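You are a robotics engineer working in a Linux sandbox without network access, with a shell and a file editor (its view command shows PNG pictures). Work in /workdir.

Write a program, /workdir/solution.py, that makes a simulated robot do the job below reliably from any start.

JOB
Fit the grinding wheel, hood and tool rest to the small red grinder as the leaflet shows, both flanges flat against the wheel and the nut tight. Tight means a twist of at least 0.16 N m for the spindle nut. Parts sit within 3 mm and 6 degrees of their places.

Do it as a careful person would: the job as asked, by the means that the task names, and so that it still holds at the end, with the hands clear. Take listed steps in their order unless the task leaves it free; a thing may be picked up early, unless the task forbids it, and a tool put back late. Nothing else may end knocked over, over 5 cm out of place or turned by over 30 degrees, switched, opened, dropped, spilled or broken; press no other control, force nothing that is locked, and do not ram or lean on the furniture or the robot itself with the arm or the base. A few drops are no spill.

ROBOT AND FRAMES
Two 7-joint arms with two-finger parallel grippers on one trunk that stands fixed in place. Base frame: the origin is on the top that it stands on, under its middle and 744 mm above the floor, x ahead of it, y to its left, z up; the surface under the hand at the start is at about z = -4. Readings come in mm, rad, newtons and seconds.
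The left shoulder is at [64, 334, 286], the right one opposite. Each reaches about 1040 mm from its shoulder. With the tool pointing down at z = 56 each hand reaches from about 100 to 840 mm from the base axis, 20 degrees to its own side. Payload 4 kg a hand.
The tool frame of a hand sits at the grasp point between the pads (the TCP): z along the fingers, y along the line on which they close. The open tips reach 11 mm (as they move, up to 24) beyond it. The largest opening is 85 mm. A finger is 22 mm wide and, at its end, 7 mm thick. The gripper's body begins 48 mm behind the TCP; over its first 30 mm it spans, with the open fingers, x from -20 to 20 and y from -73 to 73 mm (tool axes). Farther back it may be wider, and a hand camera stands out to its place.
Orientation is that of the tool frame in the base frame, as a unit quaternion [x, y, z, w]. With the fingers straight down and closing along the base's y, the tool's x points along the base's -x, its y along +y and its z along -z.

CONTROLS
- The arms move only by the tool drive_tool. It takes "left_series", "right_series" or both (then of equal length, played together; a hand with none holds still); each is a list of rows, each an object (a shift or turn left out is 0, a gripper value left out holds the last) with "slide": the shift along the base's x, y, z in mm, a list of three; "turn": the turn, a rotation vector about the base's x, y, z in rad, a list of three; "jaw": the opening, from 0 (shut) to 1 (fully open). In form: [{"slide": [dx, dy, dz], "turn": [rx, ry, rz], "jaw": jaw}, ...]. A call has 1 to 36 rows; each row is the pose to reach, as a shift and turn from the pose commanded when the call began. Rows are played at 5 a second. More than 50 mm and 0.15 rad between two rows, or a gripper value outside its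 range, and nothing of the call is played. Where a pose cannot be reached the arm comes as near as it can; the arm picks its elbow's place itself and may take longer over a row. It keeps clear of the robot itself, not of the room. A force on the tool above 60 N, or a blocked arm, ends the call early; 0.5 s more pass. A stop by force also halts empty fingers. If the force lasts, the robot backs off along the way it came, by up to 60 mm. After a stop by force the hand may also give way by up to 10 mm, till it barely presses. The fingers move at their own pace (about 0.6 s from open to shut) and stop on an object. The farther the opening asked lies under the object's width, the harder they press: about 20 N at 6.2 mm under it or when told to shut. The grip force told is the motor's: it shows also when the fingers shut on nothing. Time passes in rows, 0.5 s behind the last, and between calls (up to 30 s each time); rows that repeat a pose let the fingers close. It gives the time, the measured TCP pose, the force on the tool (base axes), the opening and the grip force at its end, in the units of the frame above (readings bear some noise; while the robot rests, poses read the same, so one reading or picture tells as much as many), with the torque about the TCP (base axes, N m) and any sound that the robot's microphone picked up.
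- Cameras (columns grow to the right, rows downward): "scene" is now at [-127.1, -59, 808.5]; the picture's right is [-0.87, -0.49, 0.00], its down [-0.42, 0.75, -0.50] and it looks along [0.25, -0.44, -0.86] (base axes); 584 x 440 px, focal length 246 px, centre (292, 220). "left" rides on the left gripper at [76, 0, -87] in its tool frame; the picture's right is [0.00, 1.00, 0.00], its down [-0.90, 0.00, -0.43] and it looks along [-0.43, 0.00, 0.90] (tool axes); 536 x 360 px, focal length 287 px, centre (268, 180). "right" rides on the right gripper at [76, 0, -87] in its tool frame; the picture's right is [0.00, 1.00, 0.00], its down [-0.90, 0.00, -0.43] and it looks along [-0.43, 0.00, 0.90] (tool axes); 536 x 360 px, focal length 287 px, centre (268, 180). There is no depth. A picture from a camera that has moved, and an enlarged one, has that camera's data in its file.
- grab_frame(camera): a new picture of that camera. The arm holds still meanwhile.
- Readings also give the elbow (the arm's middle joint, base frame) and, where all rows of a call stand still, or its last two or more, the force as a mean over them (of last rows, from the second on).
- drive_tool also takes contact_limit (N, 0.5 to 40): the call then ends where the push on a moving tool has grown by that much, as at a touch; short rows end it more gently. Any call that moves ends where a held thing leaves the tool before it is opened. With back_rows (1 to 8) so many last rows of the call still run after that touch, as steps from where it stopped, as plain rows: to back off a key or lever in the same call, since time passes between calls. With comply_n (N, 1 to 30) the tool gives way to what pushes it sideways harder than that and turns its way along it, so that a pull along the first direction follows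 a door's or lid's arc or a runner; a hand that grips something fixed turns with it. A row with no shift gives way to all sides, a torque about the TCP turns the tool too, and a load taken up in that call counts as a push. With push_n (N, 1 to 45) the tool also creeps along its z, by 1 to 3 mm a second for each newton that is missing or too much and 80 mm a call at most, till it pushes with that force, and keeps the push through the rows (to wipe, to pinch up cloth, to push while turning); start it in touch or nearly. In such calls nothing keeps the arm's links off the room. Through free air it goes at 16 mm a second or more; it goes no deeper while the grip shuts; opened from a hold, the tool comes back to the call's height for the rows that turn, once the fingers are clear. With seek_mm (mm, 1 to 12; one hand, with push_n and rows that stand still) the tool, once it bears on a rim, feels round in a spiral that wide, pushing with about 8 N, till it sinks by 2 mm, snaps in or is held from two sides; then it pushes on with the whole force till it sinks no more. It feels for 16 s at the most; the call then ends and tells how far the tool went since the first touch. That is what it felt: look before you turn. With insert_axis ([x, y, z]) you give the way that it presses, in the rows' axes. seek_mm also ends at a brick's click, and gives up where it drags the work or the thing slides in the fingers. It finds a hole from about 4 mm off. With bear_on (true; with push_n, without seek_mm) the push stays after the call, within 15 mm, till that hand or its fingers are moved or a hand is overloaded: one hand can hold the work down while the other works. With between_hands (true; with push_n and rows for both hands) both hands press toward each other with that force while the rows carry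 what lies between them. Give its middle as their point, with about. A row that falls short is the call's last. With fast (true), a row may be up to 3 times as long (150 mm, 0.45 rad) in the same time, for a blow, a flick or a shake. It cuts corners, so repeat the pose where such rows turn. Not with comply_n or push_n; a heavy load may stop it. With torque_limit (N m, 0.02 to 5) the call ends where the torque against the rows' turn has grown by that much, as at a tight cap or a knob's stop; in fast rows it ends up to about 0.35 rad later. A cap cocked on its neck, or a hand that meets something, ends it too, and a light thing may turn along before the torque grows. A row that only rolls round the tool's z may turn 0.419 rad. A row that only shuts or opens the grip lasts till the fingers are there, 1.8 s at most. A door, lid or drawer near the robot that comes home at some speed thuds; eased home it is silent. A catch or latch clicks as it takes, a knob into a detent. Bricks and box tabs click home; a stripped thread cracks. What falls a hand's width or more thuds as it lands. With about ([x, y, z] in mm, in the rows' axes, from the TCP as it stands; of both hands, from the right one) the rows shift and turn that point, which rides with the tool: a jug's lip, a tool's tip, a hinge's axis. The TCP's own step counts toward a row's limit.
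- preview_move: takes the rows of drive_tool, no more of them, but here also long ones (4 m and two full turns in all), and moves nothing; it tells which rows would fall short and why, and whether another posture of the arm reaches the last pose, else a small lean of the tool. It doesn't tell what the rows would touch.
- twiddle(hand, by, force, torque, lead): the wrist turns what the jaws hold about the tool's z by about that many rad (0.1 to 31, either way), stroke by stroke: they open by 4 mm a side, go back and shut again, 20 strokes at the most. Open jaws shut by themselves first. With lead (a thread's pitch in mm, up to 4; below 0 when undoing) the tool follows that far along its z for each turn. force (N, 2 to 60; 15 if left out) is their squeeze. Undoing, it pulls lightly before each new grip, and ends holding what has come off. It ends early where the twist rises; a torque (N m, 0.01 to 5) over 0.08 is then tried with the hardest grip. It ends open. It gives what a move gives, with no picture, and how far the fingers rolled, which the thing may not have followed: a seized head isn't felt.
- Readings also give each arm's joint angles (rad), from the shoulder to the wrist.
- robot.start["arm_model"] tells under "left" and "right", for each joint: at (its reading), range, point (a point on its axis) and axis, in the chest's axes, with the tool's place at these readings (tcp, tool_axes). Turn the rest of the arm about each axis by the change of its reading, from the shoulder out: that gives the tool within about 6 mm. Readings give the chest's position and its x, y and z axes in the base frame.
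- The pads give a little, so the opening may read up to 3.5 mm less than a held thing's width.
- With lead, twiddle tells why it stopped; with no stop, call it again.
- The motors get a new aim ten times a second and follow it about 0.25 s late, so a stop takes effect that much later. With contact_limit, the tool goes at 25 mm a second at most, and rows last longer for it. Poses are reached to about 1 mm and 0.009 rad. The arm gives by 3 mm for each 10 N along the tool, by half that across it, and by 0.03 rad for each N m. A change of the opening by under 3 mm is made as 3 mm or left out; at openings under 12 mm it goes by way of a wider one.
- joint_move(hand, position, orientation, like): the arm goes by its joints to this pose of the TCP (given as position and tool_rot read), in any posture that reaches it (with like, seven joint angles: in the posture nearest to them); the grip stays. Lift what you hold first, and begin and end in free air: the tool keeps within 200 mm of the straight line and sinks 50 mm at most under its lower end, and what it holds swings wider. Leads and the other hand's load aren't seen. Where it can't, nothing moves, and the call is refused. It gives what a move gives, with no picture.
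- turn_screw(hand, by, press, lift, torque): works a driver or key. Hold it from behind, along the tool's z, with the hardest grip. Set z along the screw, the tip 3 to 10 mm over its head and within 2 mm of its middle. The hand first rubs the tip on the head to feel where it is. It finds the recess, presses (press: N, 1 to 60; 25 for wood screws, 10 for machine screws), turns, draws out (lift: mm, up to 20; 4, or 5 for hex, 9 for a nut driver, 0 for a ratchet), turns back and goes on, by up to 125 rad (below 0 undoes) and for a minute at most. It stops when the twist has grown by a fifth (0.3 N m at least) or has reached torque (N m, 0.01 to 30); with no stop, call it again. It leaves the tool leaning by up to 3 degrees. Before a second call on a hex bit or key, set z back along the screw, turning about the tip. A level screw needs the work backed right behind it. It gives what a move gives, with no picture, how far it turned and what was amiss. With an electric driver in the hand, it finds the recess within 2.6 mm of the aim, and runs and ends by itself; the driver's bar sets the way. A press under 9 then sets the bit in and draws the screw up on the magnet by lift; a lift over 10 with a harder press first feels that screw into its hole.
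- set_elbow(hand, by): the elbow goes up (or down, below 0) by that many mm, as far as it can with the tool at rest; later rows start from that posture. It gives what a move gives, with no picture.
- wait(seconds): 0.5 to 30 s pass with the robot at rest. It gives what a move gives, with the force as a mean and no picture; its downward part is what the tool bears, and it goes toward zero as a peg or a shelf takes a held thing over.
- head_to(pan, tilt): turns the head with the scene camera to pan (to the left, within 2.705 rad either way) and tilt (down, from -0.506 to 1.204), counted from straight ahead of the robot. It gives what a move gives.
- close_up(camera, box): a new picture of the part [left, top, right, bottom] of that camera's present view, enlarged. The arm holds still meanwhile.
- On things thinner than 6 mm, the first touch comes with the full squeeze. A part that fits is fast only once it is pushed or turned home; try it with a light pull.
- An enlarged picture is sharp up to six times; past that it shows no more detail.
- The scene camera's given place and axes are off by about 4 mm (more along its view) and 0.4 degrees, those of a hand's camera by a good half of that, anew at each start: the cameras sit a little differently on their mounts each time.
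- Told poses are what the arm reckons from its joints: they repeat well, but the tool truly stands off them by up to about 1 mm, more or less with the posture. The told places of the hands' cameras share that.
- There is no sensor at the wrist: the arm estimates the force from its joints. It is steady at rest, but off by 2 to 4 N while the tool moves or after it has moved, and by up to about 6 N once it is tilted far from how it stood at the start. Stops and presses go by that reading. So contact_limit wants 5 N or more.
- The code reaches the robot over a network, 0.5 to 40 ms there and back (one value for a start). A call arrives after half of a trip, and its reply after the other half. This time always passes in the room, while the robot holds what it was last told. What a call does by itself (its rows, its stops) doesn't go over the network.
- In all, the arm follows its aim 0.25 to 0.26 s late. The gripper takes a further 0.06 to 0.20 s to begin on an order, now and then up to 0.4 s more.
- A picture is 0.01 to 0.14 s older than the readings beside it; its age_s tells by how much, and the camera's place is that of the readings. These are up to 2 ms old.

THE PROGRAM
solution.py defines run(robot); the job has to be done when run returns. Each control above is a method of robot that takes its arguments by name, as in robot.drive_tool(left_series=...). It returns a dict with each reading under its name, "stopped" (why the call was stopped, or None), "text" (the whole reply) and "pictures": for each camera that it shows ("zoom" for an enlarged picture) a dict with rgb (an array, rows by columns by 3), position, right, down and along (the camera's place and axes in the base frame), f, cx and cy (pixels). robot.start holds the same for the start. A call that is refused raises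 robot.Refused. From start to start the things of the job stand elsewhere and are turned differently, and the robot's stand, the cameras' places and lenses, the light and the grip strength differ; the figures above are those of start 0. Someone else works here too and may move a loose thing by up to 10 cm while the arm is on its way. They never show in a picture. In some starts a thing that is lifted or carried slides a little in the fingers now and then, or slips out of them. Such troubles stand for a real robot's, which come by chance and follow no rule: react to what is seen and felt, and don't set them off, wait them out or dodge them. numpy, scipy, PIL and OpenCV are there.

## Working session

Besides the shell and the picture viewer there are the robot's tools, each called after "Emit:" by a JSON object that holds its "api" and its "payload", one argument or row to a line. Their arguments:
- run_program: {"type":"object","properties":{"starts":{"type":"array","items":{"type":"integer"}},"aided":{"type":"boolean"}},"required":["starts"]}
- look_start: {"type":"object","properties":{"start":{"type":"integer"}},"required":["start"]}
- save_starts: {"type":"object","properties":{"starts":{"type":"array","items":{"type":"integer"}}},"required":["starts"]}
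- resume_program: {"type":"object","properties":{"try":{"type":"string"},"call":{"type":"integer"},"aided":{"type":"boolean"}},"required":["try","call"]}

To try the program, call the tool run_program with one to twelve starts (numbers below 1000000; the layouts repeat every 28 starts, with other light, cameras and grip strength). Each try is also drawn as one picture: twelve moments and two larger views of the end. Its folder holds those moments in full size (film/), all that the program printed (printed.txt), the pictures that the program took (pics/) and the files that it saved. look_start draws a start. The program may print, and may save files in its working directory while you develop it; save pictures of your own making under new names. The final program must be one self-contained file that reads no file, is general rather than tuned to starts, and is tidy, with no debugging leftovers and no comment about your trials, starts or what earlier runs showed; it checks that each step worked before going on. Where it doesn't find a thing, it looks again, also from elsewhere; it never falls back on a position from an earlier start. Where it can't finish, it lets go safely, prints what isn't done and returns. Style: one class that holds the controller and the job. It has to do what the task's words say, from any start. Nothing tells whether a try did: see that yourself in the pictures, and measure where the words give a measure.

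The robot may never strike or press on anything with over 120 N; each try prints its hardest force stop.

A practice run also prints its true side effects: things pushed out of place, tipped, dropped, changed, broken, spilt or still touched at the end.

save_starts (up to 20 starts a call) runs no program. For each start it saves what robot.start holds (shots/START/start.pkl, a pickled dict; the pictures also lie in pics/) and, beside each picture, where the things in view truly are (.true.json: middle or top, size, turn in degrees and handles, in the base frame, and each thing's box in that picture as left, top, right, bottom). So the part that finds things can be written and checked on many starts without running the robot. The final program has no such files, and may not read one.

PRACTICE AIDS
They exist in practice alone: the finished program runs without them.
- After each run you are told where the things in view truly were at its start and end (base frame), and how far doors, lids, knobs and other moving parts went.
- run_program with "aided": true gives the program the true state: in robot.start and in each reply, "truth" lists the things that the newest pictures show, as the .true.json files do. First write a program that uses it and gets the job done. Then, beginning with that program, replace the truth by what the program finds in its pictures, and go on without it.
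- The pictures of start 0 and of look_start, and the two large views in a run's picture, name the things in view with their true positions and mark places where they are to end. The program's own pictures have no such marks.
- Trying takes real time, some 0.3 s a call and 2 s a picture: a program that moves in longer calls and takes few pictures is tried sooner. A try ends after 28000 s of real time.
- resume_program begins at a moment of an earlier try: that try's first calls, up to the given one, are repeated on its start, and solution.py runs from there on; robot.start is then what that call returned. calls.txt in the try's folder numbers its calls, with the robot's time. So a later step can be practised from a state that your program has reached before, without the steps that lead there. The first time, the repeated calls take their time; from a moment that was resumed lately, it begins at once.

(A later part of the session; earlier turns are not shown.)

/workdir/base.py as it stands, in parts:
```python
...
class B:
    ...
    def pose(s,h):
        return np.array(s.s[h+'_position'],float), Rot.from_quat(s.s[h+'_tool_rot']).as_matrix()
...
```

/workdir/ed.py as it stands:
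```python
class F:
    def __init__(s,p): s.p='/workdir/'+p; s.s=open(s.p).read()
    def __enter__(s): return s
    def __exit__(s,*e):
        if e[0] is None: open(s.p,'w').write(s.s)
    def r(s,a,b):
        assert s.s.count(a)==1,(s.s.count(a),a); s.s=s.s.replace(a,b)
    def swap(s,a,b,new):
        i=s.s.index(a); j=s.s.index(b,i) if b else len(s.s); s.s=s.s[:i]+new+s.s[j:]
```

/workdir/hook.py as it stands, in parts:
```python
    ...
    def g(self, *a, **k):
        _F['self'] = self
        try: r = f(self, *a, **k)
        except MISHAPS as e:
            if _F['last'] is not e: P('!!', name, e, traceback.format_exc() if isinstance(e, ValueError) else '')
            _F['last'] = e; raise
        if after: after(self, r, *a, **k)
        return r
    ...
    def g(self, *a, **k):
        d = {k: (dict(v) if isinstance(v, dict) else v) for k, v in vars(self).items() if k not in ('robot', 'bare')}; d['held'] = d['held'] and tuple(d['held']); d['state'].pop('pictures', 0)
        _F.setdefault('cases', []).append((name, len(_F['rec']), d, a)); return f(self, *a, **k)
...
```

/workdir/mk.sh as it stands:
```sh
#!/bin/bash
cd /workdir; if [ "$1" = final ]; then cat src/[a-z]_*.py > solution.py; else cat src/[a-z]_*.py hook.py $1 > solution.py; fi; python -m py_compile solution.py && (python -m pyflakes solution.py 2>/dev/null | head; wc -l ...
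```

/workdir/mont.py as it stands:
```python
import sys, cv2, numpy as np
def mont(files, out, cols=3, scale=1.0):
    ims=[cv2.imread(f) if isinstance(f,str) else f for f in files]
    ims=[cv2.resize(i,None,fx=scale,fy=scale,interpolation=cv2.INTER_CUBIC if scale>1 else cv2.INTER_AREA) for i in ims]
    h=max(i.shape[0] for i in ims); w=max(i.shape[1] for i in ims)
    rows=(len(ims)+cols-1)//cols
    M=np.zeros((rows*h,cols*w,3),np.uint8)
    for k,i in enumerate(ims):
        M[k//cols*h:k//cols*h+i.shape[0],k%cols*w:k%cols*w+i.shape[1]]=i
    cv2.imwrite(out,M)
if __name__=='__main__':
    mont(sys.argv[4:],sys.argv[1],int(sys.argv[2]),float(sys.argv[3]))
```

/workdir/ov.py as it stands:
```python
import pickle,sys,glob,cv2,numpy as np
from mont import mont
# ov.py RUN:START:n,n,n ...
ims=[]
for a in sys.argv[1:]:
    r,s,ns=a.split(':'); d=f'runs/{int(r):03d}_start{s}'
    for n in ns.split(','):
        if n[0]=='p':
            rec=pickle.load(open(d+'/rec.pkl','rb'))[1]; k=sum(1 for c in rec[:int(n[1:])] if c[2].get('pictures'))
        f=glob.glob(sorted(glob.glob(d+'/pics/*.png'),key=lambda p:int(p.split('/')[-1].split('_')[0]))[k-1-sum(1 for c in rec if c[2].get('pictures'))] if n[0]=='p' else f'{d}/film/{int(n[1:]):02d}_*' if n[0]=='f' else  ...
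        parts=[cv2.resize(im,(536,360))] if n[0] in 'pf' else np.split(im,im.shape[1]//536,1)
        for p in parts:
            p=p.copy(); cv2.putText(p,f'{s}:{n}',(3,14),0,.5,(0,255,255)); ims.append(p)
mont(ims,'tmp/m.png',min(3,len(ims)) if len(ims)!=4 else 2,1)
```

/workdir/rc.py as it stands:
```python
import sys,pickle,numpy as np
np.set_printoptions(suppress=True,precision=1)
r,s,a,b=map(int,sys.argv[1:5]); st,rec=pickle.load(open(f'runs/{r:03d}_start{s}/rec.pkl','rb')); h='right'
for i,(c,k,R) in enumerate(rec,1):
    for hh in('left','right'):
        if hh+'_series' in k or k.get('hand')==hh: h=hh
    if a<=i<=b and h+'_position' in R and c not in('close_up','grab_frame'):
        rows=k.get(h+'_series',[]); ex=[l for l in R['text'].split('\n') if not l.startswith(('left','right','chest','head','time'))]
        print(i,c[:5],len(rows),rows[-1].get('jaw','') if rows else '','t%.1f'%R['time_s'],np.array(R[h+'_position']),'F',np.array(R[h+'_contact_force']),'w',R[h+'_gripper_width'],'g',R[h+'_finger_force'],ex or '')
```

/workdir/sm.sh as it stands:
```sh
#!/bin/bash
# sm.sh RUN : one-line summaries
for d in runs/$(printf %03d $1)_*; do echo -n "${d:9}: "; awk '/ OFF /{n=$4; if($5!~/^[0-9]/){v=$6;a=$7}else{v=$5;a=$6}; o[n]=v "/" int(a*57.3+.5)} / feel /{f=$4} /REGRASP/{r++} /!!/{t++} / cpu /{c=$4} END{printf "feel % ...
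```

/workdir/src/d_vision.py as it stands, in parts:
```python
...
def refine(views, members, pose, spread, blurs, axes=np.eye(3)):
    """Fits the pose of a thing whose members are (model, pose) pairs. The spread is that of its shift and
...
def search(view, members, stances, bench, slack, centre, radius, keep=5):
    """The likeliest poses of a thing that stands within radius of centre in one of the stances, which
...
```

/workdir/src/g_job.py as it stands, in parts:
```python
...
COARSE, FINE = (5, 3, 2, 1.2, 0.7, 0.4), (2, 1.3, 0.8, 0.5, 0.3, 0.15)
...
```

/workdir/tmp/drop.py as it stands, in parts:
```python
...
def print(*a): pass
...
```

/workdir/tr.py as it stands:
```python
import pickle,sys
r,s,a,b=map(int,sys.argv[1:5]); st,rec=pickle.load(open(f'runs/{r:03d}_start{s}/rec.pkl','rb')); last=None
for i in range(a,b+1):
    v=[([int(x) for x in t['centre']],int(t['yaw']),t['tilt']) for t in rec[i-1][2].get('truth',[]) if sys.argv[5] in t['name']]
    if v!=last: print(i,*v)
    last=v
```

```bash
cd /workdir && python tr.py 38 115 1 560 leaflet | awk '{ $1=$1; print }' | grep -v "^[0-9]*$" | awk '{k=$2$3$4; if(k!=l && $3+0<0) print; if($3+0<0) l=k}' | head; grep -n "leaflet" runs/038_start115/log.txt | cut -c1-200; grep -n "PLAN\|!!" runs/038_start115/log.txt | cut -c1-200; echo; grep -n "PLAN\|!!" runs/038_start117/log.txt | cut -c1-200; ./sm.sh 38
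```

```text
1 ([491, -712, 135], -76, 0) ([567, 207, 135], -91, 0)
486 ([493, -725, 135], -76, 0)
4:  12    22   fit 1 spot_leaflet share 0.84 120 [566.3 209.4  -4.1] y-90.8 t0.0 k1.052 f237 
5:  13    22   fit 2 spot_leaflet share 0.83 120 [567.9 209.9  -3.6] y-91.6 t0.0 k1.055 f1050 
7:  15    25   fit 3 spot_leaflet share 0.59 97 [ 567.9 -719.3   -5.6] y-78.7 t0.0 k0.816 f237 
8:  16    25   fit 4 spot_leaflet share 0.63 96 [ 567.5 -722.3   -4.8] y-77.4 t0.0 k0.819 f1185 
9:  16    25   fit 5 spot_leaflet share 0.31 120 [ 560.4 -603.4   -3.7] y-33.4 t0.0 k0.944 f237 
10:  17    25   fit 6 spot_leaflet share 0.15 120 [ 553.7 -602.4   -5.6] y-33.3 t0.0 k0.957 f1055 
11:  17    25   fit 7 spot_leaflet share 0.26 120 [ 523.5 -640.5   -6.2] y-53.1 t0.0 k0.947 f237 
12:  18    25   fit 8 spot_leaflet share 0.20 120 [ 523.  -640.    -6.6] y-53.0 t0.0 k0.937 f983 
13:  18    25   fit 9 spot_leaflet share 0.34 120 [ 496.7 -619.6   -3.8] y-50.4 t0.0 k0.935 f237 
14:  19    25   fit 10 spot_leaflet share 0.19 120 [ 497.4 -618.2   -3.8] y-50.6 t0.0 k0.954 f976 
15:  19    25   fit 11 spot_leaflet share 0.50 78 [ 521.5 -711.9   -5.3] y-76.2 t0.0 k0.977 f237 
16:  20    25   fit 12 spot_leaflet share 0.60 77 [ 516.3 -711.5   -6.5] y-75.9 t0.0 k0.994 f994 
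17:  20    25 note leaflet 0 [567.9 209.9  -3.6] y-91.6 t0.0 k1.055 ERR [0.9 2.9 1.1] true [567.0, 207.0, 135.0] yaw -91.0 tilt 0
18:  20    25 note leaflet 1 [ 567.5 -722.3   -4.8] y-77.4 t0.0 k0.819 ERR [ 76.5 -10.3 -31.4] true [491.0, -712.0, 135.0] yaw -76.0 tilt 0
86:  79   122 PLAN collar right final w22 c0.7 tips [ 3.   0.  -4.1] z [ 0. -0. -1.] x [1. 0. 0.] tilts 0 0
100: 102   159 PLAN inner flange right final w47 c0.0 tips [ 0.  0. -8.] z [ 0. -0. -1.] x [1. 0. 0.] tilts 0 0
114: 126   193 PLAN bush right final w19 c1.1 tips [ 6.   0.  -3.1] z [ 0. -0. -1.] x [1. 0. 0.] tilts 0 0
128: 149   224 PLAN wheel right final w16 c0.0 tips [ 0.   0.  29.2] z [ 0. -0. -1.] x [0. 1. 0.] tilts 0 0
142: 173   254 PLAN outer flange right final w47 c1.0 tips [ 9.4  0.  -7.8] z [-0.2 -0.  -1. ] x [ 1.   0.  -0.2] tilts 11 11
156: 196   282 PLAN nut right final w33 c0.0 tips [ 0.  0. -8.] z [ 0. -0. -1.] x [1. 0. 0.] tilts 0 9
227: 474   699 PLAN hood right final w12 c0.4 tips [ 0.  86.2 -3.2] z [ 0. -0. -1.] x [0. 1. 0.] tilts 2 0
241: 498   734 PLAN tool rest right final w31 c1.6 tips [ 19.9   0.  -21.9] z [-0.3 -0.  -1. ] x [ 1.   0.  -0.3] tilts 15 15
250: 513   757 !! measure_held the tool rest is the wrong way round in the fingers 
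278: 536   803 PLAN tool rest right final w31 c2.3 tips [ 17.1   0.  -11.6] z [-0.9 -0.  -0.5] x [ 0.5  0.  -0.9] tilts 11 60

81:  77   120 PLAN collar right final w22 c0.7 tips [ 0.   0.  -4.1] z [ 0. -0. -1.] x [1. 0. 0.] tilts 0 0
95: 100   156 PLAN inner flange right final w47 c0.0 tips [ 0.  0. -8.] z [ 0. -0. -1.] x [1. 0. 0.] tilts 0 0
109: 123   187 PLAN bush right final w19 c1.1 tips [ 6.   0.  -3.1] z [ 0. -0. -1.] x [1. 0. 0.] tilts 0 0
123: 146   218 PLAN wheel right final w16 c0.0 tips [ 0.   0.  29.1] z [ 0. -0. -1.] x [0. 1. 0.] tilts 9 0
137: 170   252 PLAN outer flange right final w47 c1.0 tips [ 9.4  0.  -7.8] z [-0.2 -0.  -1. ] x [ 1.   0.  -0.2] tilts 11 11
151: 193   281 PLAN nut right final w33 c0.1 tips [ 3.  0. -8.] z [ 0. -0. -1.] x [1. 0. 0.] tilts 0 9
204: 381   571 PLAN hood right final w12 c0.4 tips [ 0.  86.  -3.2] z [ 0. -0. -1.] x [0. 1. 0.] tilts 2 0
218: 404   605 PLAN tool rest right final w47 c0.2 tips [ -0.   -2.8 -14.5] z [-0.  -0.3 -1. ] x [-0.  -1.   0.3] tilts 15 15
224: 419   652 !! call joint_move was refused: it found no way there; nothing moved 
253: 444   696 PLAN tool rest right final w47 c0.0 tips [  0.    4.4 -20.3] z [ 0.   0.3 -1. ] x [0.  1.  0.3] tilts 15 15
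start101: feel -0.8 inn 0.8/0 nut 0.6/1 whe 1.5/0 bus 0.3/1 hoo 3.5/2 out 0.4/0 too 0.7/0 col 0.2/1 regr 0 tr 0 cpu 72
   n49 6:-2 6:-4 6:-3 6:27 6:39 3:45 4:20 5:3 6:25 6:28
start110: feel -1.2 inn 0.9/0 nut 0.3/0 whe 1.0/1 bus 1.0/0 hoo 2.6/1 out 1.2/1 too 0.8/0 col 0.9/1 regr 0 tr 0 cpu 72
   n39 9:26 9:25 4:-1 5:27 6:8 3:13 4:-1 5:21 6:23 7:0
start114: feel 0.3 inn 1.0/0 nut 0.7/1 whe 1.2/0 bus 1.3/1 hoo 2.2/1 out 1.6/0 too 1.8/0 col 0.9/0 regr 0 tr 0 cpu 70
   n66 6:-3 6:6 6:10 6:28 6:0 3:11 4:16 5:21 6:6 6:20
start115: feel -1.8 inn 0.8/0 nut 0.8/0 whe 0.7/0 bus 1.1/1 hoo 3.1/1 out 0.9/0 too 1.4/1 col 0.7/0 regr 0 tr 1 cpu 94
   n57 6:42 7:17 9:16 9:1 9:-1 3:28 4:53 5:7 6:45 7:19
start117: feel 0.2 inn 1.2/0 nut 0.2/1 whe 0.6/0 bus 1.1/0 hoo 2.6/1 out 1.2/0 too 0.5/0 col 0.9/0 regr 0 tr 1 cpu 85
   n36 9:-23 9:42 4:10 5:56 6:23 3:21 4:-5 5:63 6:47 7:12
start121: feel -0.6 inn 0.1/0 nut 0.3/1 whe 1.2/0 bus 0.3/1 hoo 2.4/1 out 2.0/1 too 0.3/0 col 0.1/1 regr 3 tr 8 cpu 266
   n74 6:4 6:14 6:-2 6:28 6:15 3:26 4:25 5:-8 6:-16 6:5
```

```bash
cd /workdir && grep "tool rest" runs/038_start115/log.txt | cut -c1-190; echo; sed -n 218,228p runs/038_start117/log.txt | cut -c1-200; python rc.py 38 117 412 424; grep -h "note leaflet" runs/03[3458]*/log.txt | grep ERR | awk '{print}' | python -c "
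import sys,re,numpy as np
R=[]
for l in sys.stdin:
    k=float(re.search(r' k([\d.]+)',l)[1]); e=np.array(re.search(r'ERR \[(.*?)\]',l)[1].split(),float); z=float(re.search(r'true \[.*?, .*?, (.*?)\]',l)[1]); R.append((np.hypot(*e[:2]),k,e[2],z))
R=np.array(sorted(R)); np.set_printoptions(suppress=True,precision=2); print(len(R)); print(R[R[:,0]>12]); g=R[R[:,0]<8]; print(g[:,1].min(),g[:,1].max())"
```

```text
  63    94   fit 23 close_tool rest share 0.48 191 [ 240.9 -265.5   94.3] y-125.0 t16.2 k0.973 f1372 res 0.59 ERR [-68.9 138.3  39.7] true [308.0, -410.0, 32.0] yaw -10.0 tilt 0
  64    94   fit 24 close_tool rest share 0.53 137 [ 239.4 -296.5   35.6] y-31.9 t16.2 k0.973 f1376 res 0.50 ERR [-69.5 107.  -18.9] true [308.0, -410.0, 32.0] yaw -10.0 tilt 0
  65    94   fit 25 close_tool rest share 0.55 161 [ 265.4 -237.7   40.5] y-123.5 t6.0 k0.973 f1323 res 0.51 ERR [-41.  170.4 -14.8] true [308.0, -410.0, 32.0] yaw -10.0 tilt 0
  66    94   fit 26 close_tool rest share 0.72 222 [ 308.3 -413.9   50.7] y-10.4 t1.7 k0.973 f1433 res 0.97 ERR [ 0.1 -4.5 -4.8] true [308.0, -410.0, 32.0] yaw -10.0 tilt 0
  67    94   fit 27 close_tool rest share 0.46 164 [ 263.4 -327.7  -14.5] y-32.9 t20.3 k0.973 f1395 res 0.59 ERR [-43.1  74.3 -68.5] true [308.0, -410.0, 32.0] yaw -10.0 tilt 0
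  68    94   fit 28 close_tool rest share 0.47 163 [ 263.2 -327.6  -13.7] y-33.3 t20.5 k0.973 f1372 res 0.61 ERR [-43.3  74.3 -67.7] true [308.0, -410.0, 32.0] yaw -10.0 tilt 0
  73   115   fit 29 close_tool rest share 0.67 167 [ 304.9 -406.5   43.1] y-9.5 t11.3 k0.973 f749 res 0.96 ERR [ -5.9   7.2 -11.9] true [308.0, -410.0, 32.0] yaw -10.0 tilt 0
  73   115   fit 30 second_look_tool rest share 0.55 387 [ 307.7 -410.    57.1] y-10.3 t1.4 k0.973 f749 min 0.91 ERR [-0.8 -0.4  1.7] true [308.0, -410.0, 32.0] yaw -10.0 tilt 0
  73   115 note tool rest [ 307.7 -410.    56.9] y-10.1 t0.0 k0.973 ERR [-0.3 -0.   1.4] true [308.0, -410.0, 32.0] yaw -10.0 tilt 0
 498   734 PLAN tool rest right final w31 c1.6 tips [ 19.9   0.  -21.9] z [-0.3 -0.  -1. ] x [ 1.   0.  -0.3] tilts 15 15
 502   739   fit 81 sight_tool rest share 0.48 183 [ 308.2 -410.1   56.9] y-9.7 t1.0 k0.973 f1105 score 0.48
 502   739 sight tool rest [ 308.2 -410.1   56.9] y-9.7 t1.0 k0.973 ERR [ 0.2 -0.5  1.5] true [308.0, -410.0, 32.0] yaw -10.0 tilt 0
 504   740   fit 82 sight_tool rest share 0.54 192 [ 308.6 -410.1   56. ] y-9.8 t1.6 k0.973 f746 score 0.54
 504   740 sight tool rest [ 308.6 -410.1   56. ] y-9.8 t1.6 k0.973 ERR [ 0.9 -0.6  0.6] true [308.0, -410.0, 32.0] yaw -10.0 tilt 0
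 513   757   fit 83 measure_held_tool rest share 0.26 193 [ 158.8 -632.8  137.8] y-91.5 t1.8 k0.973 f501 score 0.90
 513   757   fit 84 measure_held_tool rest share 0.44 139 [ 159.1 -630.1  114.4] y-92.5 t59.0 k0.973 f501 score 1.10
 513   757 !! measure_held the tool rest is the wrong way round in the fingers 
 526   783   fit 85 close_tool rest share 0.70 215 [ 273.3 -731.3   14. ] y47.0 t71.8 k0.973 f1348 res 0.93 ERR [-1.7 -0.8 -5.3] true [259.0, -746.0, 12.0] yaw -136.0 tilt 66
 527   783   fit 86 close_tool rest share 0.60 191 [ 263.6 -669.    58.5] y-12.1 t33.9 k0.973 f1423 res 0.50 ERR [15.5 84.1 27. ] true [259.0, -746.0, 12.0] yaw -136.0 tilt 66
 528   783   fit 87 close_tool rest share 0.43 163 [ 168.4 -456.8   22.1] y-94.2 t30.5 k0.973 f1423 res 0.48 ERR [-91.4 301.  -10.1] true [259.0, -746.0, 12.0] yaw -136.0 tilt 66
 529   783   fit 88 close_tool rest share 0.63 191 [ 272.1 -654.8   21.4] y-11.9 t33.9 k0.973 f1358 res 0.51 ERR [ 24.   98.4 -10. ] true [259.0, -746.0, 12.0] yaw -136.0 tilt 66
 530   783   fit 89 close_tool rest share 0.52 136 [ 168.8 -450.9   24.9] y-94.7 t41.7 k0.973 f1423 res 0.57 ERR [-90.6 310.7  -4.6] true [259.0, -746.0, 12.0] yaw -136.0 tilt 66
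 531   783   fit 90 close_tool rest share 0.50 217 [ 166.5 -595.5   26.1] y86.8 t66.0 k0.973 f1423 res 0.54 ERR [-92.5 129.1   4.6] true [259.0, -746.0, 12.0] yaw -136.0 tilt 66
 536   803   fit 91 close_tool rest share 0.60 206 [ 272.6 -731.9   20.7] y-135.4 t67.4 k0.973 f737 res 0.95 ERR [-2.4 -0.5 -0.3] true [259.0, -746.0, 12.0] yaw -136.0 tilt 66
 536   803   fit 92 second_look_tool rest share 0.51 404 [ 271.7 -732.8   20.2] y-135.1 t71.4 k0.973 f737 min 0.74 ERR [-3.7 -1.8  0.7] true [259.0, -746.0, 12.0] yaw -136.0 tilt 66
 536   803 note tool rest [ 271.7 -732.8   20.2] y-135.1 t71.4 k0.973 ERR [-3.7 -1.8  0.7] true [259.0, -746.0, 12.0] yaw -136.0 tilt 66
 536   803 PLAN tool rest right final w31 c2.3 tips [ 17.1   0.  -11.6] z [-0.9 -0.  -0.5] x [ 0.5  0.  -0.9] tilts 11 60
 540   812   fit 93 sight_tool rest share 0.40 206 [ 273.2 -732.7   20.2] y-136.6 t70.8 k0.973 f1074 score 0.40
 540   812 sight tool rest [ 273.2 -732.7   20.2] y-136.6 t70.8 k0.973 ERR [-2.2 -1.6  0.5] true [259.0, -746.0, 12.0] yaw -136.0 tilt 66
 542   813   fit 94 sight_tool rest share 0.58 187 [ 271.7 -732.5   20.3] y-131.5 t71.9 k0.973 f788 score 0.58
 542   813 sight tool rest [ 271.7 -732.5   20.3] y-131.5 t71.9 k0.973 ERR [-3.4 -2.   1. ] true [259.0, -746.0, 12.0] yaw -136.0 tilt 66
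 552   831   fit 95 measure_held_tool rest share 0.53 118 [ 159.7 -634.2  141.7] y-91.6 t7.6 k0.973 f524 score 1.21
 552   831 held tool rest [-20.9  -0.6  29.5] ERR [-1.3 -0.1  0.5] true [161.0, -631.0, 118.0] yaw -93.0 tilt 6 G [ 242.3 -603.3   92.7] y-91.5 t0.0 k0.973
 560   842   fit 96 sight_tool rest share 0.56 178 [ 162.1 -631.8   91.2] y-93.0 t0.0 k0.973 f788 score 0.56
 560   842 sight tool rest [ 162.1 -631.8   91.2] y-93.0 t0.0 k0.973 ERR [ 0.1  1.2 -0.2] true [162.0, -633.0, 68.0] yaw -92.0 tilt 0
 560   842 OFF tool rest 1.4 0.025 [-0.5  1.3 -0. ]
 560   842 note tool rest [ 160.7 -632.3   91.2] y-91.5 t0.0 k0.973 ERR [-1.3  0.7 -0.2] true [162.0, -633.0, 68.0] yaw -92.0 tilt 0

 404   605 PLAN tool rest right final w47 c0.2 tips [ -0.   -2.8 -14.5] z [-0.  -0.3 -1. ] x [-0.  -1.   0.3] tilts 15 15
 407   613   travel right [ 263.7 -298.6  179.6] tilt 0.26 [-0.9  0.8  1.6  2.2 -0.6  1.3 -2.1] plan [-0.6  0.2  0.9  2.2 -0.1  1.1 -2.8]
 408   613   fit 72 sight_tool rest share 0.84 134 [ 227.3 -299.    47.6] y-89.5 t0.3 k0.969 f1423 score 0.84
 408   613 sight tool rest [ 227.3 -299.    47.6] y-89.5 t0.3 k0.969 ERR [ 0.2 -0.1 -0.8] true [227.0, -299.0, 25.0] yaw -89.0 tilt 0
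 410   615   fit 73 sight_tool rest share 0.88 142 [ 227.7 -299.1   47.8] y-89.5 t1.1 k0.969 f943 score 0.88
 410   615 sight tool rest [ 227.7 -299.1   47.8] y-89.5 t1.1 k0.969 ERR [ 0.3 -0.1 -0.6] true [227.0, -299.0, 25.0] yaw -89.0 tilt 0
 419   652 !! call joint_move was refused: it found no way there; nothing moved 
 424   668   jm right arrive [ 125.8 -641.2   84. ] [-1.5  0.5  0.   2.1  0.3  0.7 -2.6] [-1.6  0.5  0.   2.1  0.3  0.7 -2.5]
 425   668   travel right [ 125.8 -641.2   84. ] tilt 0.26 [-1.6  0.5  0.   2.1  0.3  0.7 -2.5] plan [-1.5  0.5  0.   2.1  0.3  0.7 -2.6]
 432   679   travel right [  92.7 -660.5  357.6] tilt 0.37 [-1.7  0.2 -0.1  1.6  0.3  1.6 -2.3] plan [-1.7  0.2  0.   1.5  0.3  1.6 -2.3]
 433   679   search 4.0s ['0.64', '0.55', '0.55', '0.53', '0.52']
412 drive 2  t617.8 [ 230.  -298.8   53.8] F [1.3 0.6 1.9] w 56.4 g 0.1 
413 drive 1 0.0 t619.4 [ 230.  -298.9   54. ] F [1.1 0.8 1.9] w 46.4 g 37.7 
414 drive 4  t620.8 [ 230.6 -298.5   85.9] F [ 0.8  1.3 -4.5] w 46.4 g 37.8 
415 drive 9  t623.4 [ 230.7 -298.9  209.2] F [ 0.2 -0.6 -4. ] w 46.4 g 37.5 
416 drive 36  t631.1 [ 210.9 -360.8  206.5] F [ 1.4  1.2 -2.4] w 46.4 g 37.5 
417 drive 36  t638.8 [ 208.4 -426.7  206.7] F [ 0.6  2.3 -3.1] w 46.4 g 37.6 
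418 drive 36  t646.6 [ 223.7 -523.4  207.6] F [-0.5  1.3 -2.1] w 46.4 g 38.0 
419 drive 26  t651.7 [ 224.1 -601.1  208.9] F [ 0.9  0.9 -2.2] w 46.4 g 38.4 
420 drive 1  t652.7 [ 223.9 -601.1  208.8] F [ 0.9  0.9 -2.2] w 46.4 g 37.8 
421 drive 36  t653.5 [ 224.5 -601.9  208.4] F [ 0.8  1.  -2.2] w 46.4 g 37.5 
422 drive 36  t654.6 [ 224.1 -604.9  206.2] F [ 0.2  0.9 -1.3] w 46.4 g 37.7 
423 drive 13  t657.7 [ 202.1 -559.1  190.5] F [ 1.4 -1.9 -2.5] w 46.4 g 37.8 
424 joint 0  t667.5 [ 126.1 -640.6   84. ] F [ 0.2 -1.6 -0.9] w 46.4 g 38.0 
50
[[ 12.18   1.08  -4.1  142.  ]
 [ 13.15   1.02  -2.2  134.  ]
 [ 13.79   1.    -1.4  129.  ]
 [ 14.65   1.02  -3.9  134.  ]
 [ 14.87   0.94  -1.7  122.  ]
 [ 17.04   0.99   2.2  123.  ]
 [ 77.19   0.82 -31.4  135.  ]
 [757.47   1.03   2.9  130.  ]
 [798.96   0.97   3.5  121.  ]
 [800.05   0.97   2.4  121.  ]
 [800.52   0.99   2.2  126.  ]
 [801.25   0.99  -0.2  126.  ]
 [808.98   1.07  -1.9  138.  ]
 [815.8    1.06  -3.5  139.  ]
 [815.8    1.06  -3.5  139.  ]
 [860.36   0.92  -8.4  126.  ]
 [875.8    1.09  -4.   142.  ]
 [905.77   0.94   2.9  118.  ]
 [915.89   0.96  -0.8  122.  ]
 [927.19   1.05  -2.6  135.  ]]
0.929 1.086
```

```bash
cd /workdir && python ov.py 38:115:3,4,12,82,84,95; python tr.py 38 115 503 520 'tool rest'; python rc.py 38 115 505 513
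```

```text
503 ([308, -410, 32], -10, 0)
507 ([308, -409, 32], -9, 0)
508 ([322, -411, 56], -9, 28)
509 ([330, -413, 218], -8, 72)
510 ([160, -653, 218], -93, 70)
511 ([160, -653, 111], -93, 70)
514 ([159, -653, 149], -93, 71)
515 ([263, -766, 149], -129, 78)
516 ([260, -742, 149], -134, 78)
517 ([261, -742, 50], -134, 78)
518 ([260, -743, 19], -134, 78)
519 ([260, -742, 19], -134, 78)
520 ([259, -746, 12], -136, 66)
505 drive 1 0.4837920528439431 t740.8 [ 344.2 -415.1  100.8] F [ 1.9 -0.8 -0.9] w 41.4 g 0.0 
506 drive 2  t743.1 [ 333.5 -414.1   56.8] F [ 1.4 -1.  -0.4] w 41.4 g 0.1 
507 drive 1 0.0 t744.0 [ 333.5 -414.1   56.9] F [ 1.5 -0.8 -0.5] w 31.4 g 27.3 
508 drive 5  t745.5 [ 336.9 -413.7   87.7] F [ 7.3 -0.7 -6.5] w 31.4 g 28.1 
509 drive 12  t748.6 [ 334.3 -414.2  246.1] F [ 0.2 -0.3 -2.9] w 31.4 g 27.8 
510 drive 31  t755.3 [ 158.4 -658.4  245.7] F [ 2.8  0.4 -1.1] w 31.4 g 27.8 
511 drive 8  t757.4 [ 158.2 -658.1  138.2] F [ 2.1 -0.5 -1.6] w 31.4 g 28.0 
```

View /workdir/tmp/m.png

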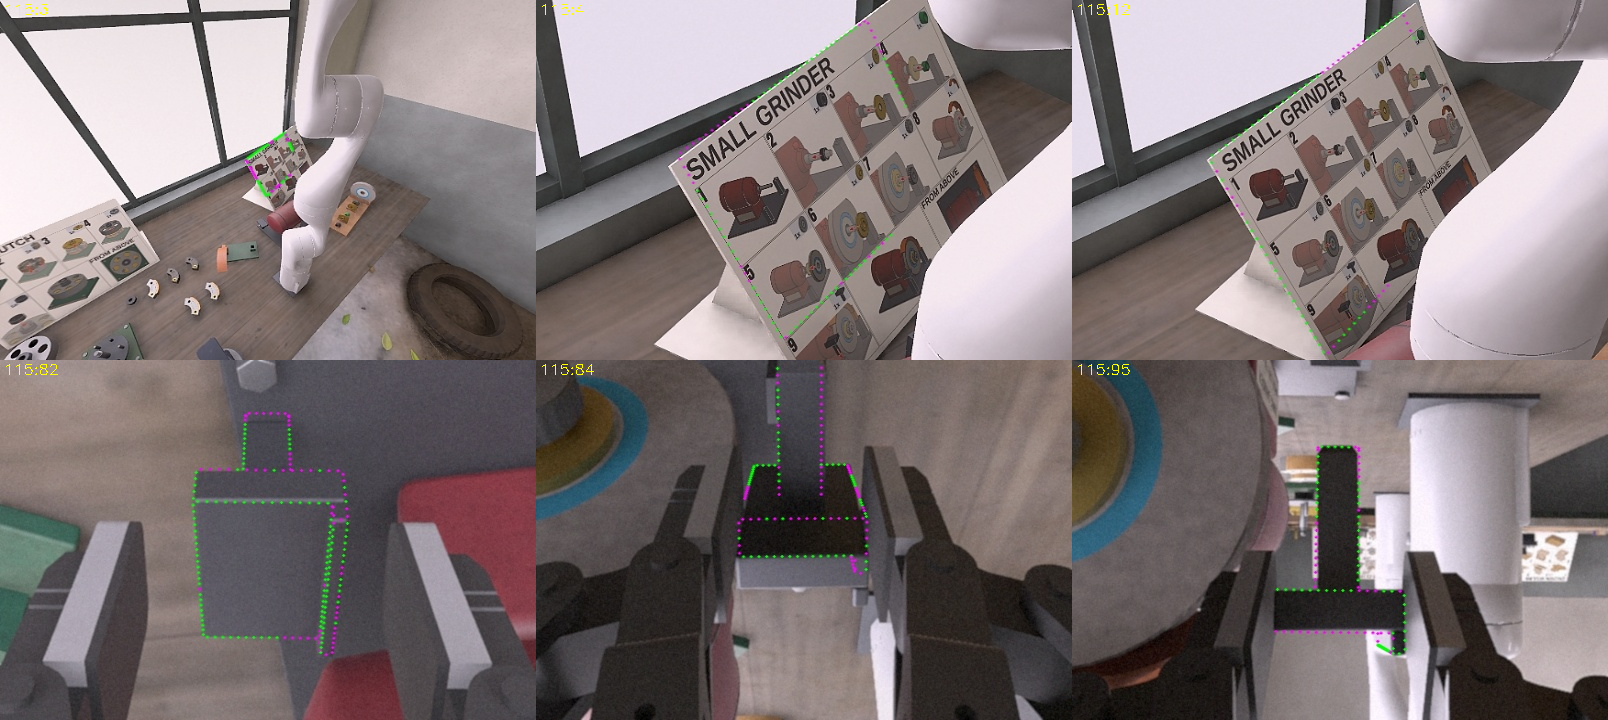

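```bash
cd /workdir && python - <<'E'
from ed import F
with F('src/g_job.py') as f:
    f.r('''                confirmed, pose = refine([zoom], members, pose, spread, COARSE[1:])
''','''                confirmed, pose = refine([zoom], members, pose, spread, COARSE[1:])
                confirmed -= ((size_of(pose) - 1) / 0.2) ** 4
''')
    f.r('self.size = np.linalg.norm(pose[:3, 0])','self.size = size_of(pose)')
with F('src/a_geom.py') as f:
    f.r('''def rigid(pose):''','''def size_of(pose):
    return np.linalg.norm(pose[:3, 0])


def rigid(pose):''')
with F('src/b_shape.py') as f:
    f.r('np.linalg.norm(pose[:3, 0])','size_of(pose)')
E
./mk.sh
```

```text
1820 solution.py
```

Emit:
{"api": "run_program", "payload": {
  "starts": [62,63,64,65,66,67,68,69,70,71,72,73],
  "aided": true
}}

```text
start 62: the program ran to its end; ended at 675 s after 450 calls; force stops 0; side effects: none; picture: runs/039_start62/film.png
truly, at the start (base frame, mm): wheel flange middle [96.0, -747.0, 23.0], turned -161.0 degrees; grinding wheel middle [156.0, -920.0, 58.0], turned 19.0 degrees; wheel flange middle [126.0, -835.0, 23.0], turned 19.0 degrees; tool rest middle [334.0, -313.0, 19.0], turned -164.0 degrees; wheel hood middle [182.0, -250.0, 58.0], turned -73.0 degrees; spindle nut middle [139.0, -872.0, 16.0], turned 19.0 degrees; leaflet middle [510.0, -690.0, 122.0], turned -85.0 degrees; burnt clutch shoe middle [362.0, -2.0, 1.0], turned -88.0 degrees; burnt clutch shoe middle [365.0, -79.0, 1.0], turned 99.0 degrees; relined clutch shoe middle [360.0, 72.0, 1.0], turned -101.0 degrees; leaflet middle [551.0, 242.0, 122.0], turned -88.0 degrees; knurled nut middle [366.0, 144.0, -2.0], turned -88.0 degrees
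truly, at the end (base frame, mm): spacer collar middle [281.0, -591.0, 84.0], turned 2.0 degrees; grinding wheel middle [282.0, -614.0, 83.0], turned 2.0 degrees; tool rest middle [207.0, -617.0, 60.0], turned -87.0 degrees; wheel hood middle [301.0, -613.0, 90.0], turned -88.0 degrees; spindle nut middle [283.0, -637.0, 84.0], turned -178.0 degrees; leaflet middle [510.0, -690.0, 122.0], turned -85.0 degrees; wheel rack middle [121.0, -819.0, 6.0], turned -71.0 degrees; peg holder middle [251.0, -282.0, 7.0], turned -73.0 degrees

start 63: the program ran to its end; ended at 662 s after 445 calls; force stops 0; side effects: none; picture: runs/039_start63/film.png
truly, at the start (base frame, mm): wheel flange middle [198.0, -36.0, 32.0], turned -162.0 degrees; grinding wheel middle [256.0, -216.0, 69.0], turned 18.0 degrees; wheel flange middle [227.0, -127.0, 32.0], turned 18.0 degrees; tool rest middle [242.0, 381.0, 28.0], turned -167.0 degrees; wheel hood middle [305.0, 496.0, 68.0], turned -71.0 degrees; spindle nut middle [240.0, -166.0, 25.0], turned 18.0 degrees; leaflet middle [518.0, 66.0, 134.0], turned -87.0 degrees; peg holder middle [378.0, 466.0, 16.0], turned -71.0 degrees; wheel rack middle [222.0, -111.0, 15.0], turned -72.0 degrees; burnt clutch shoe middle [341.0, 633.0, 9.0], turned -83.0 degrees
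truly, at the end (base frame, mm): spacer collar middle [241.0, 119.0, 95.0], turned 0.0 degrees; grinding wheel middle [241.0, 96.0, 94.0], turned 0.0 degrees; tool rest middle [163.0, 95.0, 71.0], turned -90.0 degrees; wheel hood middle [261.0, 95.0, 102.0], turned -90.0 degrees; spindle nut middle [241.0, 72.0, 95.0], turned 0.0 degrees; leaflet middle [518.0, 66.0, 134.0], turned -87.0 degrees; wheel rack middle [222.0, -111.0, 15.0], turned -72.0 degrees

start 64: the program ran to its end; ended at 742 s after 469 calls; force stops 0; side effects: none; picture: runs/039_start64/film.png
truly, at the start (base frame, mm): spacer collar middle [278.0, -171.0, 12.0], turned -20.0 degrees; wheel flange middle [264.0, -210.0, 24.0], turned 160.0 degrees; reducing bush middle [248.0, -253.0, 10.0], turned -20.0 degrees; grinding wheel middle [199.0, -390.0, 61.0], turned -20.0 degrees; wheel flange middle [231.0, -301.0, 24.0], turned -20.0 degrees; tool rest middle [282.0, 304.0, 30.0], turned 147.0 degrees; wheel hood middle [256.0, 397.0, 61.0], turned -131.0 degrees; spindle nut middle [217.0, -340.0, 17.0], turned -20.0 degrees; leaflet middle [520.0, 21.0, 121.0], turned -87.0 degrees; wheel rack middle [237.0, -285.0, 7.0], turned -110.0 degrees
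truly, at the end (base frame, mm): spacer collar middle [219.0, 28.0, 88.0], turned -5.0 degrees; grinding wheel middle [217.0, 4.0, 87.0], turned -5.0 degrees; tool rest middle [138.0, 12.0, 64.0], turned -95.0 degrees; wheel hood middle [236.0, 2.0, 95.0], turned -95.0 degrees; spindle nut middle [214.0, -20.0, 88.0], turned 175.0 degrees; leaflet middle [520.0, 21.0, 121.0], turned -87.0 degrees; wheel rack middle [236.0, -283.0, 7.0], turned -110.0 degrees; peg holder middle [266.0, 318.0, 8.0], turned -131.0 degrees

start 65: the program ran to its end; ended at 809 s after 565 calls; force stops 0; side effects: none; picture: runs/039_start65/film.png
truly, at the start (base frame, mm): spacer collar middle [208.0, 0.0, 15.0], turned -28.0 degrees; wheel flange middle [189.0, -35.0, 27.0], turned 152.0 degrees; grinding wheel middle [103.0, -200.0, 63.0], turned -28.0 degrees; wheel flange middle [145.0, -119.0, 27.0], turned -28.0 degrees; tool rest middle [566.0, 298.0, 23.0], turned 112.0 degrees; wheel hood middle [499.0, 482.0, 63.0], turned -159.0 degrees; spindle nut middle [127.0, -154.0, 20.0], turned -28.0 degrees; leaflet middle [547.0, 23.0, 118.0], turned -122.0 degrees; wheel rack middle [153.0, -104.0, 10.0], turned -118.0 degrees; peg holder middle [471.0, 409.0, 11.0], turned -159.0 degrees
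truly, at the end (base frame, mm): spacer collar middle [292.0, 135.0, 89.0], turned -41.0 degrees; grinding wheel middle [277.0, 117.0, 88.0], turned -41.0 degrees; wheel flange middle [269.0, 107.0, 89.0], turned -41.0 degrees; tool rest middle [219.0, 167.0, 65.0], turned -131.0 degrees; wheel hood middle [291.0, 104.0, 96.0], turned -131.0 degrees; spindle nut middle [261.0, 99.0, 90.0], turned 139.0 degrees; leaflet middle [547.0, 23.0, 118.0], turned -122.0 degrees; wheel rack middle [153.0, -104.0, 10.0], turned -118.0 degrees; peg holder middle [471.0, 409.0, 11.0], turned -159.0 degrees

start 66: the program ran to its end; ended at 797 s after 490 calls; force stops 0; side effects: none; picture: runs/039_start66/film.png
truly, at the start (base frame, mm): spacer collar middle [311.0, -619.0, 19.0], turned -31.0 degrees; wheel flange middle [290.0, -654.0, 31.0], turned 149.0 degrees; reducing bush middle [267.0, -693.0, 17.0], turned -31.0 degrees; grinding wheel middle [195.0, -816.0, 67.0], turned -31.0 degrees; wheel flange middle [242.0, -736.0, 31.0], turned -31.0 degrees; tool rest middle [188.0, -97.0, 36.0], turned -151.0 degrees; wheel hood middle [180.0, -33.0, 67.0], turned -109.0 degrees; spindle nut middle [221.0, -771.0, 24.0], turned -31.0 degrees; wheel rack middle [250.0, -722.0, 14.0], turned -121.0 degrees; burnt clutch shoe middle [363.0, 90.0, 8.0], turned -87.0 degrees; peg holder middle [218.0, -102.0, 15.0], turned -109.0 degrees; leaflet middle [496.0, -389.0, 121.0], turned -95.0 degrees; burnt clutch shoe middle [369.0, 165.0, 8.0], turned -94.0 degrees
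truly, at the end (base frame, mm): spacer collar middle [226.0, -415.0, 93.0], turned -4.0 degrees; wheel flange middle [225.0, -426.0, 94.0], turned 176.0 degrees; grinding wheel middle [224.0, -438.0, 93.0], turned -4.0 degrees; tool rest middle [146.0, -434.0, 70.0], turned -94.0 degrees; wheel hood middle [244.0, -440.0, 100.0], turned -94.0 degrees; spindle nut middle [223.0, -462.0, 94.0], turned 176.0 degrees; leaflet middle [496.0, -389.0, 121.0], turned -95.0 degrees; peg holder middle [218.0, -102.0, 15.0], turned -109.0 degrees; wheel rack middle [250.0, -722.0, 14.0], turned -121.0 degrees

start 67: the program ran to its end; ended at 672 s after 461 calls; force stops 0; side effects: none; picture: runs/039_start67/film.png
truly, at the start (base frame, mm): spacer collar middle [236.0, -33.0, 12.0], turned -9.0 degrees; wheel flange middle [230.0, -74.0, 24.0], turned 171.0 degrees; reducing bush middle [223.0, -119.0, 11.0], turned -9.0 degrees; grinding wheel middle [201.0, -262.0, 61.0], turned -9.0 degrees; wheel flange middle [215.0, -169.0, 24.0], turned -9.0 degrees; tool rest middle [326.0, 397.0, 20.0], turned -29.0 degrees; wheel hood middle [184.0, 452.0, 61.0], turned -125.0 degrees; spindle nut middle [209.0, -209.0, 18.0], turned -9.0 degrees; leaflet middle [539.0, 83.0, 129.0], turned -93.0 degrees; wheel rack middle [218.0, -152.0, 7.0], turned -99.0 degrees; peg holder middle [202.0, 375.0, 8.0], turned -125.0 degrees
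truly, at the end (base frame, mm): spacer collar middle [261.0, 65.0, 88.0], turned -4.0 degrees; grinding wheel middle [259.0, 41.0, 87.0], turned -4.0 degrees; wheel flange middle [258.0, 28.0, 88.0], turned -4.0 degrees; tool rest middle [180.0, 47.0, 64.0], turned -94.0 degrees; wheel hood middle [279.0, 39.0, 95.0], turned -94.0 degrees; spindle nut middle [257.0, 17.0, 88.0], turned -4.0 degrees; leaflet middle [539.0, 83.0, 129.0], turned -93.0 degrees; wheel rack middle [218.0, -152.0, 7.0], turned -99.0 degrees; peg holder middle [202.0, 375.0, 8.0], turned -125.0 degrees

start 68: the program ran to its end; ended at 774 s after 496 calls; force stops 0; side effects: none; picture: runs/039_start68/film.png
truly, at the start (base frame, mm): spacer collar middle [265.0, 46.0, 20.0], turned -24.0 degrees; wheel flange middle [248.0, 9.0, 32.0], turned 156.0 degrees; reducing bush middle [230.0, -32.0, 19.0], turned -24.0 degrees; grinding wheel middle [170.0, -163.0, 69.0], turned -24.0 degrees; wheel flange middle [209.0, -78.0, 32.0], turned -24.0 degrees; tool rest middle [313.0, 488.0, 38.0], turned -124.0 degrees; wheel hood middle [190.0, 509.0, 69.0], turned -51.0 degrees; spindle nut middle [192.0, -115.0, 25.0], turned -24.0 degrees; leaflet middle [498.0, 151.0, 130.0], turned -93.0 degrees; wheel rack middle [216.0, -63.0, 15.0], turned -114.0 degrees; peg holder middle [269.0, 505.0, 16.0], turned -51.0 degrees; burnt clutch shoe middle [291.0, 682.0, 10.0], turned -82.0 degrees; burnt clutch shoe middle [289.0, 757.0, 10.0], turned -89.0 degrees; relined clutch shoe middle [147.0, 677.0, 9.0], turned -93.0 degrees
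truly, at the end (base frame, mm): spacer collar middle [199.0, 167.0, 95.0], turned 1.0 degrees; grinding wheel middle [200.0, 143.0, 94.0], turned 1.0 degrees; wheel flange middle [200.0, 130.0, 95.0], turned 2.0 degrees; tool rest middle [122.0, 141.0, 71.0], turned -89.0 degrees; wheel hood middle [220.0, 143.0, 102.0], turned -89.0 degrees; spindle nut middle [201.0, 119.0, 96.0], turned -179.0 degrees; leaflet middle [498.0, 151.0, 130.0], turned -93.0 degrees; wheel rack middle [216.0, -63.0, 15.0], turned -114.0 degrees

start 69: the program ran to its end; ended at 912 s after 593 calls; force stops 0; side effects: none; picture: runs/039_start69/film.png
truly, at the start (base frame, mm): spacer collar middle [191.0, -4.0, 15.0], turned 11.0 degrees; wheel flange middle [199.0, -44.0, 27.0], turned -169.0 degrees; reducing bush middle [208.0, -89.0, 13.0], turned 11.0 degrees; grinding wheel middle [237.0, -232.0, 64.0], turned 11.0 degrees; wheel flange middle [218.0, -139.0, 27.0], turned 11.0 degrees; tool rest middle [377.0, 493.0, 23.0], turned -101.0 degrees; wheel hood middle [149.0, 569.0, 64.0], turned -95.0 degrees; spindle nut middle [226.0, -180.0, 20.0], turned 11.0 degrees; leaflet middle [541.0, 115.0, 123.0], turned -90.0 degrees; burnt clutch shoe middle [295.0, 678.0, 4.0], turned -77.0 degrees; peg holder middle [204.0, 511.0, 11.0], turned -95.0 degrees; burnt clutch shoe middle [288.0, 752.0, 4.0], turned -84.0 degrees; wheel rack middle [215.0, -123.0, 10.0], turned -79.0 degrees
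truly, at the end (base frame, mm): spacer collar middle [245.0, 156.0, 91.0], turned 6.0 degrees; grinding wheel middle [247.0, 131.0, 90.0], turned 6.0 degrees; wheel flange middle [248.0, 119.0, 91.0], turned 6.0 degrees; tool rest middle [168.0, 123.0, 66.0], turned -84.0 degrees; wheel hood middle [267.0, 133.0, 98.0], turned -84.0 degrees; spindle nut middle [250.0, 107.0, 91.0], turned -174.0 degrees; leaflet middle [541.0, 115.0, 123.0], turned -90.0 degrees; wheel rack middle [215.0, -123.0, 10.0], turned -79.0 degrees
joint_move was refused: it found no way there; nothing moved
the nut has slipped
joint_move was refused: it found no way there; nothing moved

start 70: the program ran to its end; ended at 6 s after 8 calls; force stops 0; side effects: none; picture: runs/039_start70/film.png
truly, at the start (base frame, mm): spacer collar middle [248.0, -303.0, 20.0], turned 15.0 degrees; wheel flange middle [259.0, -344.0, 32.0], turned -165.0 degrees; reducing bush middle [271.0, -389.0, 18.0], turned 15.0 degrees; grinding wheel middle [311.0, -533.0, 71.0], turned 15.0 degrees; wheel flange middle [285.0, -440.0, 32.0], turned 15.0 degrees; tool rest middle [342.0, 131.0, 28.0], turned 16.0 degrees; wheel hood middle [120.0, 192.0, 70.0], turned -67.0 degrees; spindle nut middle [296.0, -480.0, 25.0], turned 15.0 degrees; leaflet middle [510.0, -137.0, 139.0], turned -82.0 degrees; wheel rack middle [281.0, -423.0, 15.0], turned -75.0 degrees
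truly, at the end (base frame, mm): spacer collar middle [248.0, -303.0, 20.0], turned 15.0 degrees; wheel flange middle [259.0, -344.0, 32.0], turned -165.0 degrees; reducing bush middle [271.0, -389.0, 18.0], turned 15.0 degrees; grinding wheel middle [311.0, -533.0, 71.0], turned 15.0 degrees; wheel flange middle [285.0, -440.0, 32.0], turned 15.0 degrees; tool rest middle [342.0, 131.0, 28.0], turned 16.0 degrees; wheel hood middle [120.0, 192.0, 70.0], turned -67.0 degrees; spindle nut middle [296.0, -480.0, 25.0], turned 15.0 degrees; leaflet middle [510.0, -137.0, 139.0], turned -82.0 degrees
joint_move was refused: it found no way there; nothing moved; not fitted: collar, inner flange, bush, wheel, outer flange, nut, hood, tool rest

start 71: the program ran to its end; ended at 776 s after 479 calls; force stops 0; side effects: none; picture: runs/039_start71/film.png
truly, at the start (base frame, mm): wheel flange middle [90.0, -667.0, 25.0], turned 146.0 degrees; grinding wheel middle [-15.0, -824.0, 62.0], turned -34.0 degrees; wheel flange middle [37.0, -746.0, 25.0], turned -34.0 degrees; tool rest middle [397.0, -311.0, 21.0], turned -119.0 degrees; wheel hood middle [152.0, -121.0, 62.0], turned -84.0 degrees; spindle nut middle [14.0, -780.0, 19.0], turned -34.0 degrees; leaflet middle [465.0, -688.0, 128.0], turned -88.0 degrees; burnt clutch shoe middle [319.0, -36.0, 4.0], turned -87.0 degrees; burnt clutch shoe middle [325.0, 37.0, 10.0], turned -4.0 degrees; leaflet middle [541.0, 259.0, 128.0], turned -94.0 degrees; relined clutch shoe middle [331.0, 112.0, 3.0], turned -107.0 degrees
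truly, at the end (base frame, mm): spacer collar middle [176.0, -540.0, 89.0], turned -4.0 degrees; grinding wheel middle [175.0, -564.0, 88.0], turned -4.0 degrees; tool rest middle [96.0, -558.0, 65.0], turned -94.0 degrees; wheel hood middle [194.0, -565.0, 96.0], turned -94.0 degrees; spindle nut middle [173.0, -587.0, 89.0], turned -4.0 degrees; leaflet middle [465.0, -688.0, 128.0], turned -88.0 degrees; wheel rack middle [46.0, -732.0, 9.0], turned -124.0 degrees

start 72: the program ran to its end; ended at 760 s after 501 calls; force stops 0; side effects: none; picture: runs/039_start72/film.png
truly, at the start (base frame, mm): spacer collar middle [438.0, -104.0, 17.0], turned -28.0 degrees; wheel flange middle [419.0, -139.0, 29.0], turned 152.0 degrees; reducing bush middle [398.0, -178.0, 16.0], turned -28.0 degrees; grinding wheel middle [332.0, -302.0, 65.0], turned -28.0 degrees; wheel flange middle [375.0, -222.0, 29.0], turned -28.0 degrees; tool rest middle [338.0, 352.0, 34.0], turned -18.0 degrees; wheel hood middle [252.0, 396.0, 65.0], turned -87.0 degrees; spindle nut middle [356.0, -257.0, 22.0], turned -28.0 degrees; wheel rack middle [383.0, -207.0, 12.0], turned -118.0 degrees; leaflet middle [619.0, 64.0, 129.0], turned -84.0 degrees; peg holder middle [312.0, 348.0, 13.0], turned -87.0 degrees
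truly, at the end (base frame, mm): spacer collar middle [300.0, 65.0, 91.0], turned 2.0 degrees; grinding wheel middle [301.0, 42.0, 90.0], turned 2.0 degrees; wheel flange middle [301.0, 29.0, 91.0], turned 2.0 degrees; tool rest middle [224.0, 39.0, 67.0], turned -88.0 degrees; wheel hood middle [320.0, 43.0, 98.0], turned -88.0 degrees; spindle nut middle [301.0, 19.0, 91.0], turned 2.0 degrees; leaflet middle [619.0, 64.0, 129.0], turned -84.0 degrees; peg holder middle [312.0, 348.0, 13.0], turned -87.0 degrees; wheel rack middle [383.0, -207.0, 12.0], turned -118.0 degrees
the tool rest has slipped

start 73: the program ran to its end; ended at 1054 s after 706 calls; force stops 0; side effects: none; picture: runs/039_start73/film.png
truly, at the start (base frame, mm): spacer collar middle [234.0, 40.0, 15.0], turned -32.0 degrees; wheel flange middle [211.0, 5.0, 27.0], turned 148.0 degrees; reducing bush middle [186.0, -34.0, 13.0], turned -32.0 degrees; grinding wheel middle [107.0, -159.0, 65.0], turned -32.0 degrees; wheel flange middle [158.0, -78.0, 27.0], turned -32.0 degrees; tool rest middle [518.0, 294.0, 23.0], turned -59.0 degrees; wheel hood middle [413.0, 545.0, 65.0], turned -117.0 degrees; spindle nut middle [136.0, -113.0, 20.0], turned -32.0 degrees; leaflet middle [457.0, -86.0, 131.0], turned -131.0 degrees; wheel rack middle [168.0, -63.0, 10.0], turned -122.0 degrees; peg holder middle [442.0, 470.0, 11.0], turned -117.0 degrees
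truly, at the end (base frame, mm): spacer collar middle [263.0, 186.0, 92.0], turned -42.0 degrees; grinding wheel middle [247.0, 168.0, 91.0], turned -42.0 degrees; wheel flange middle [238.0, 158.0, 92.0], turned -42.0 degrees; tool rest middle [186.0, 221.0, 67.0], turned -132.0 degrees; wheel hood middle [262.0, 154.0, 99.0], turned -132.0 degrees; spindle nut middle [230.0, 149.0, 92.0], turned 138.0 degrees; wheel rack middle [168.0, -63.0, 10.0], turned -122.0 degrees; leaflet middle [457.0, -86.0, 131.0], turned -131.0 degrees
the hood has slipped
```

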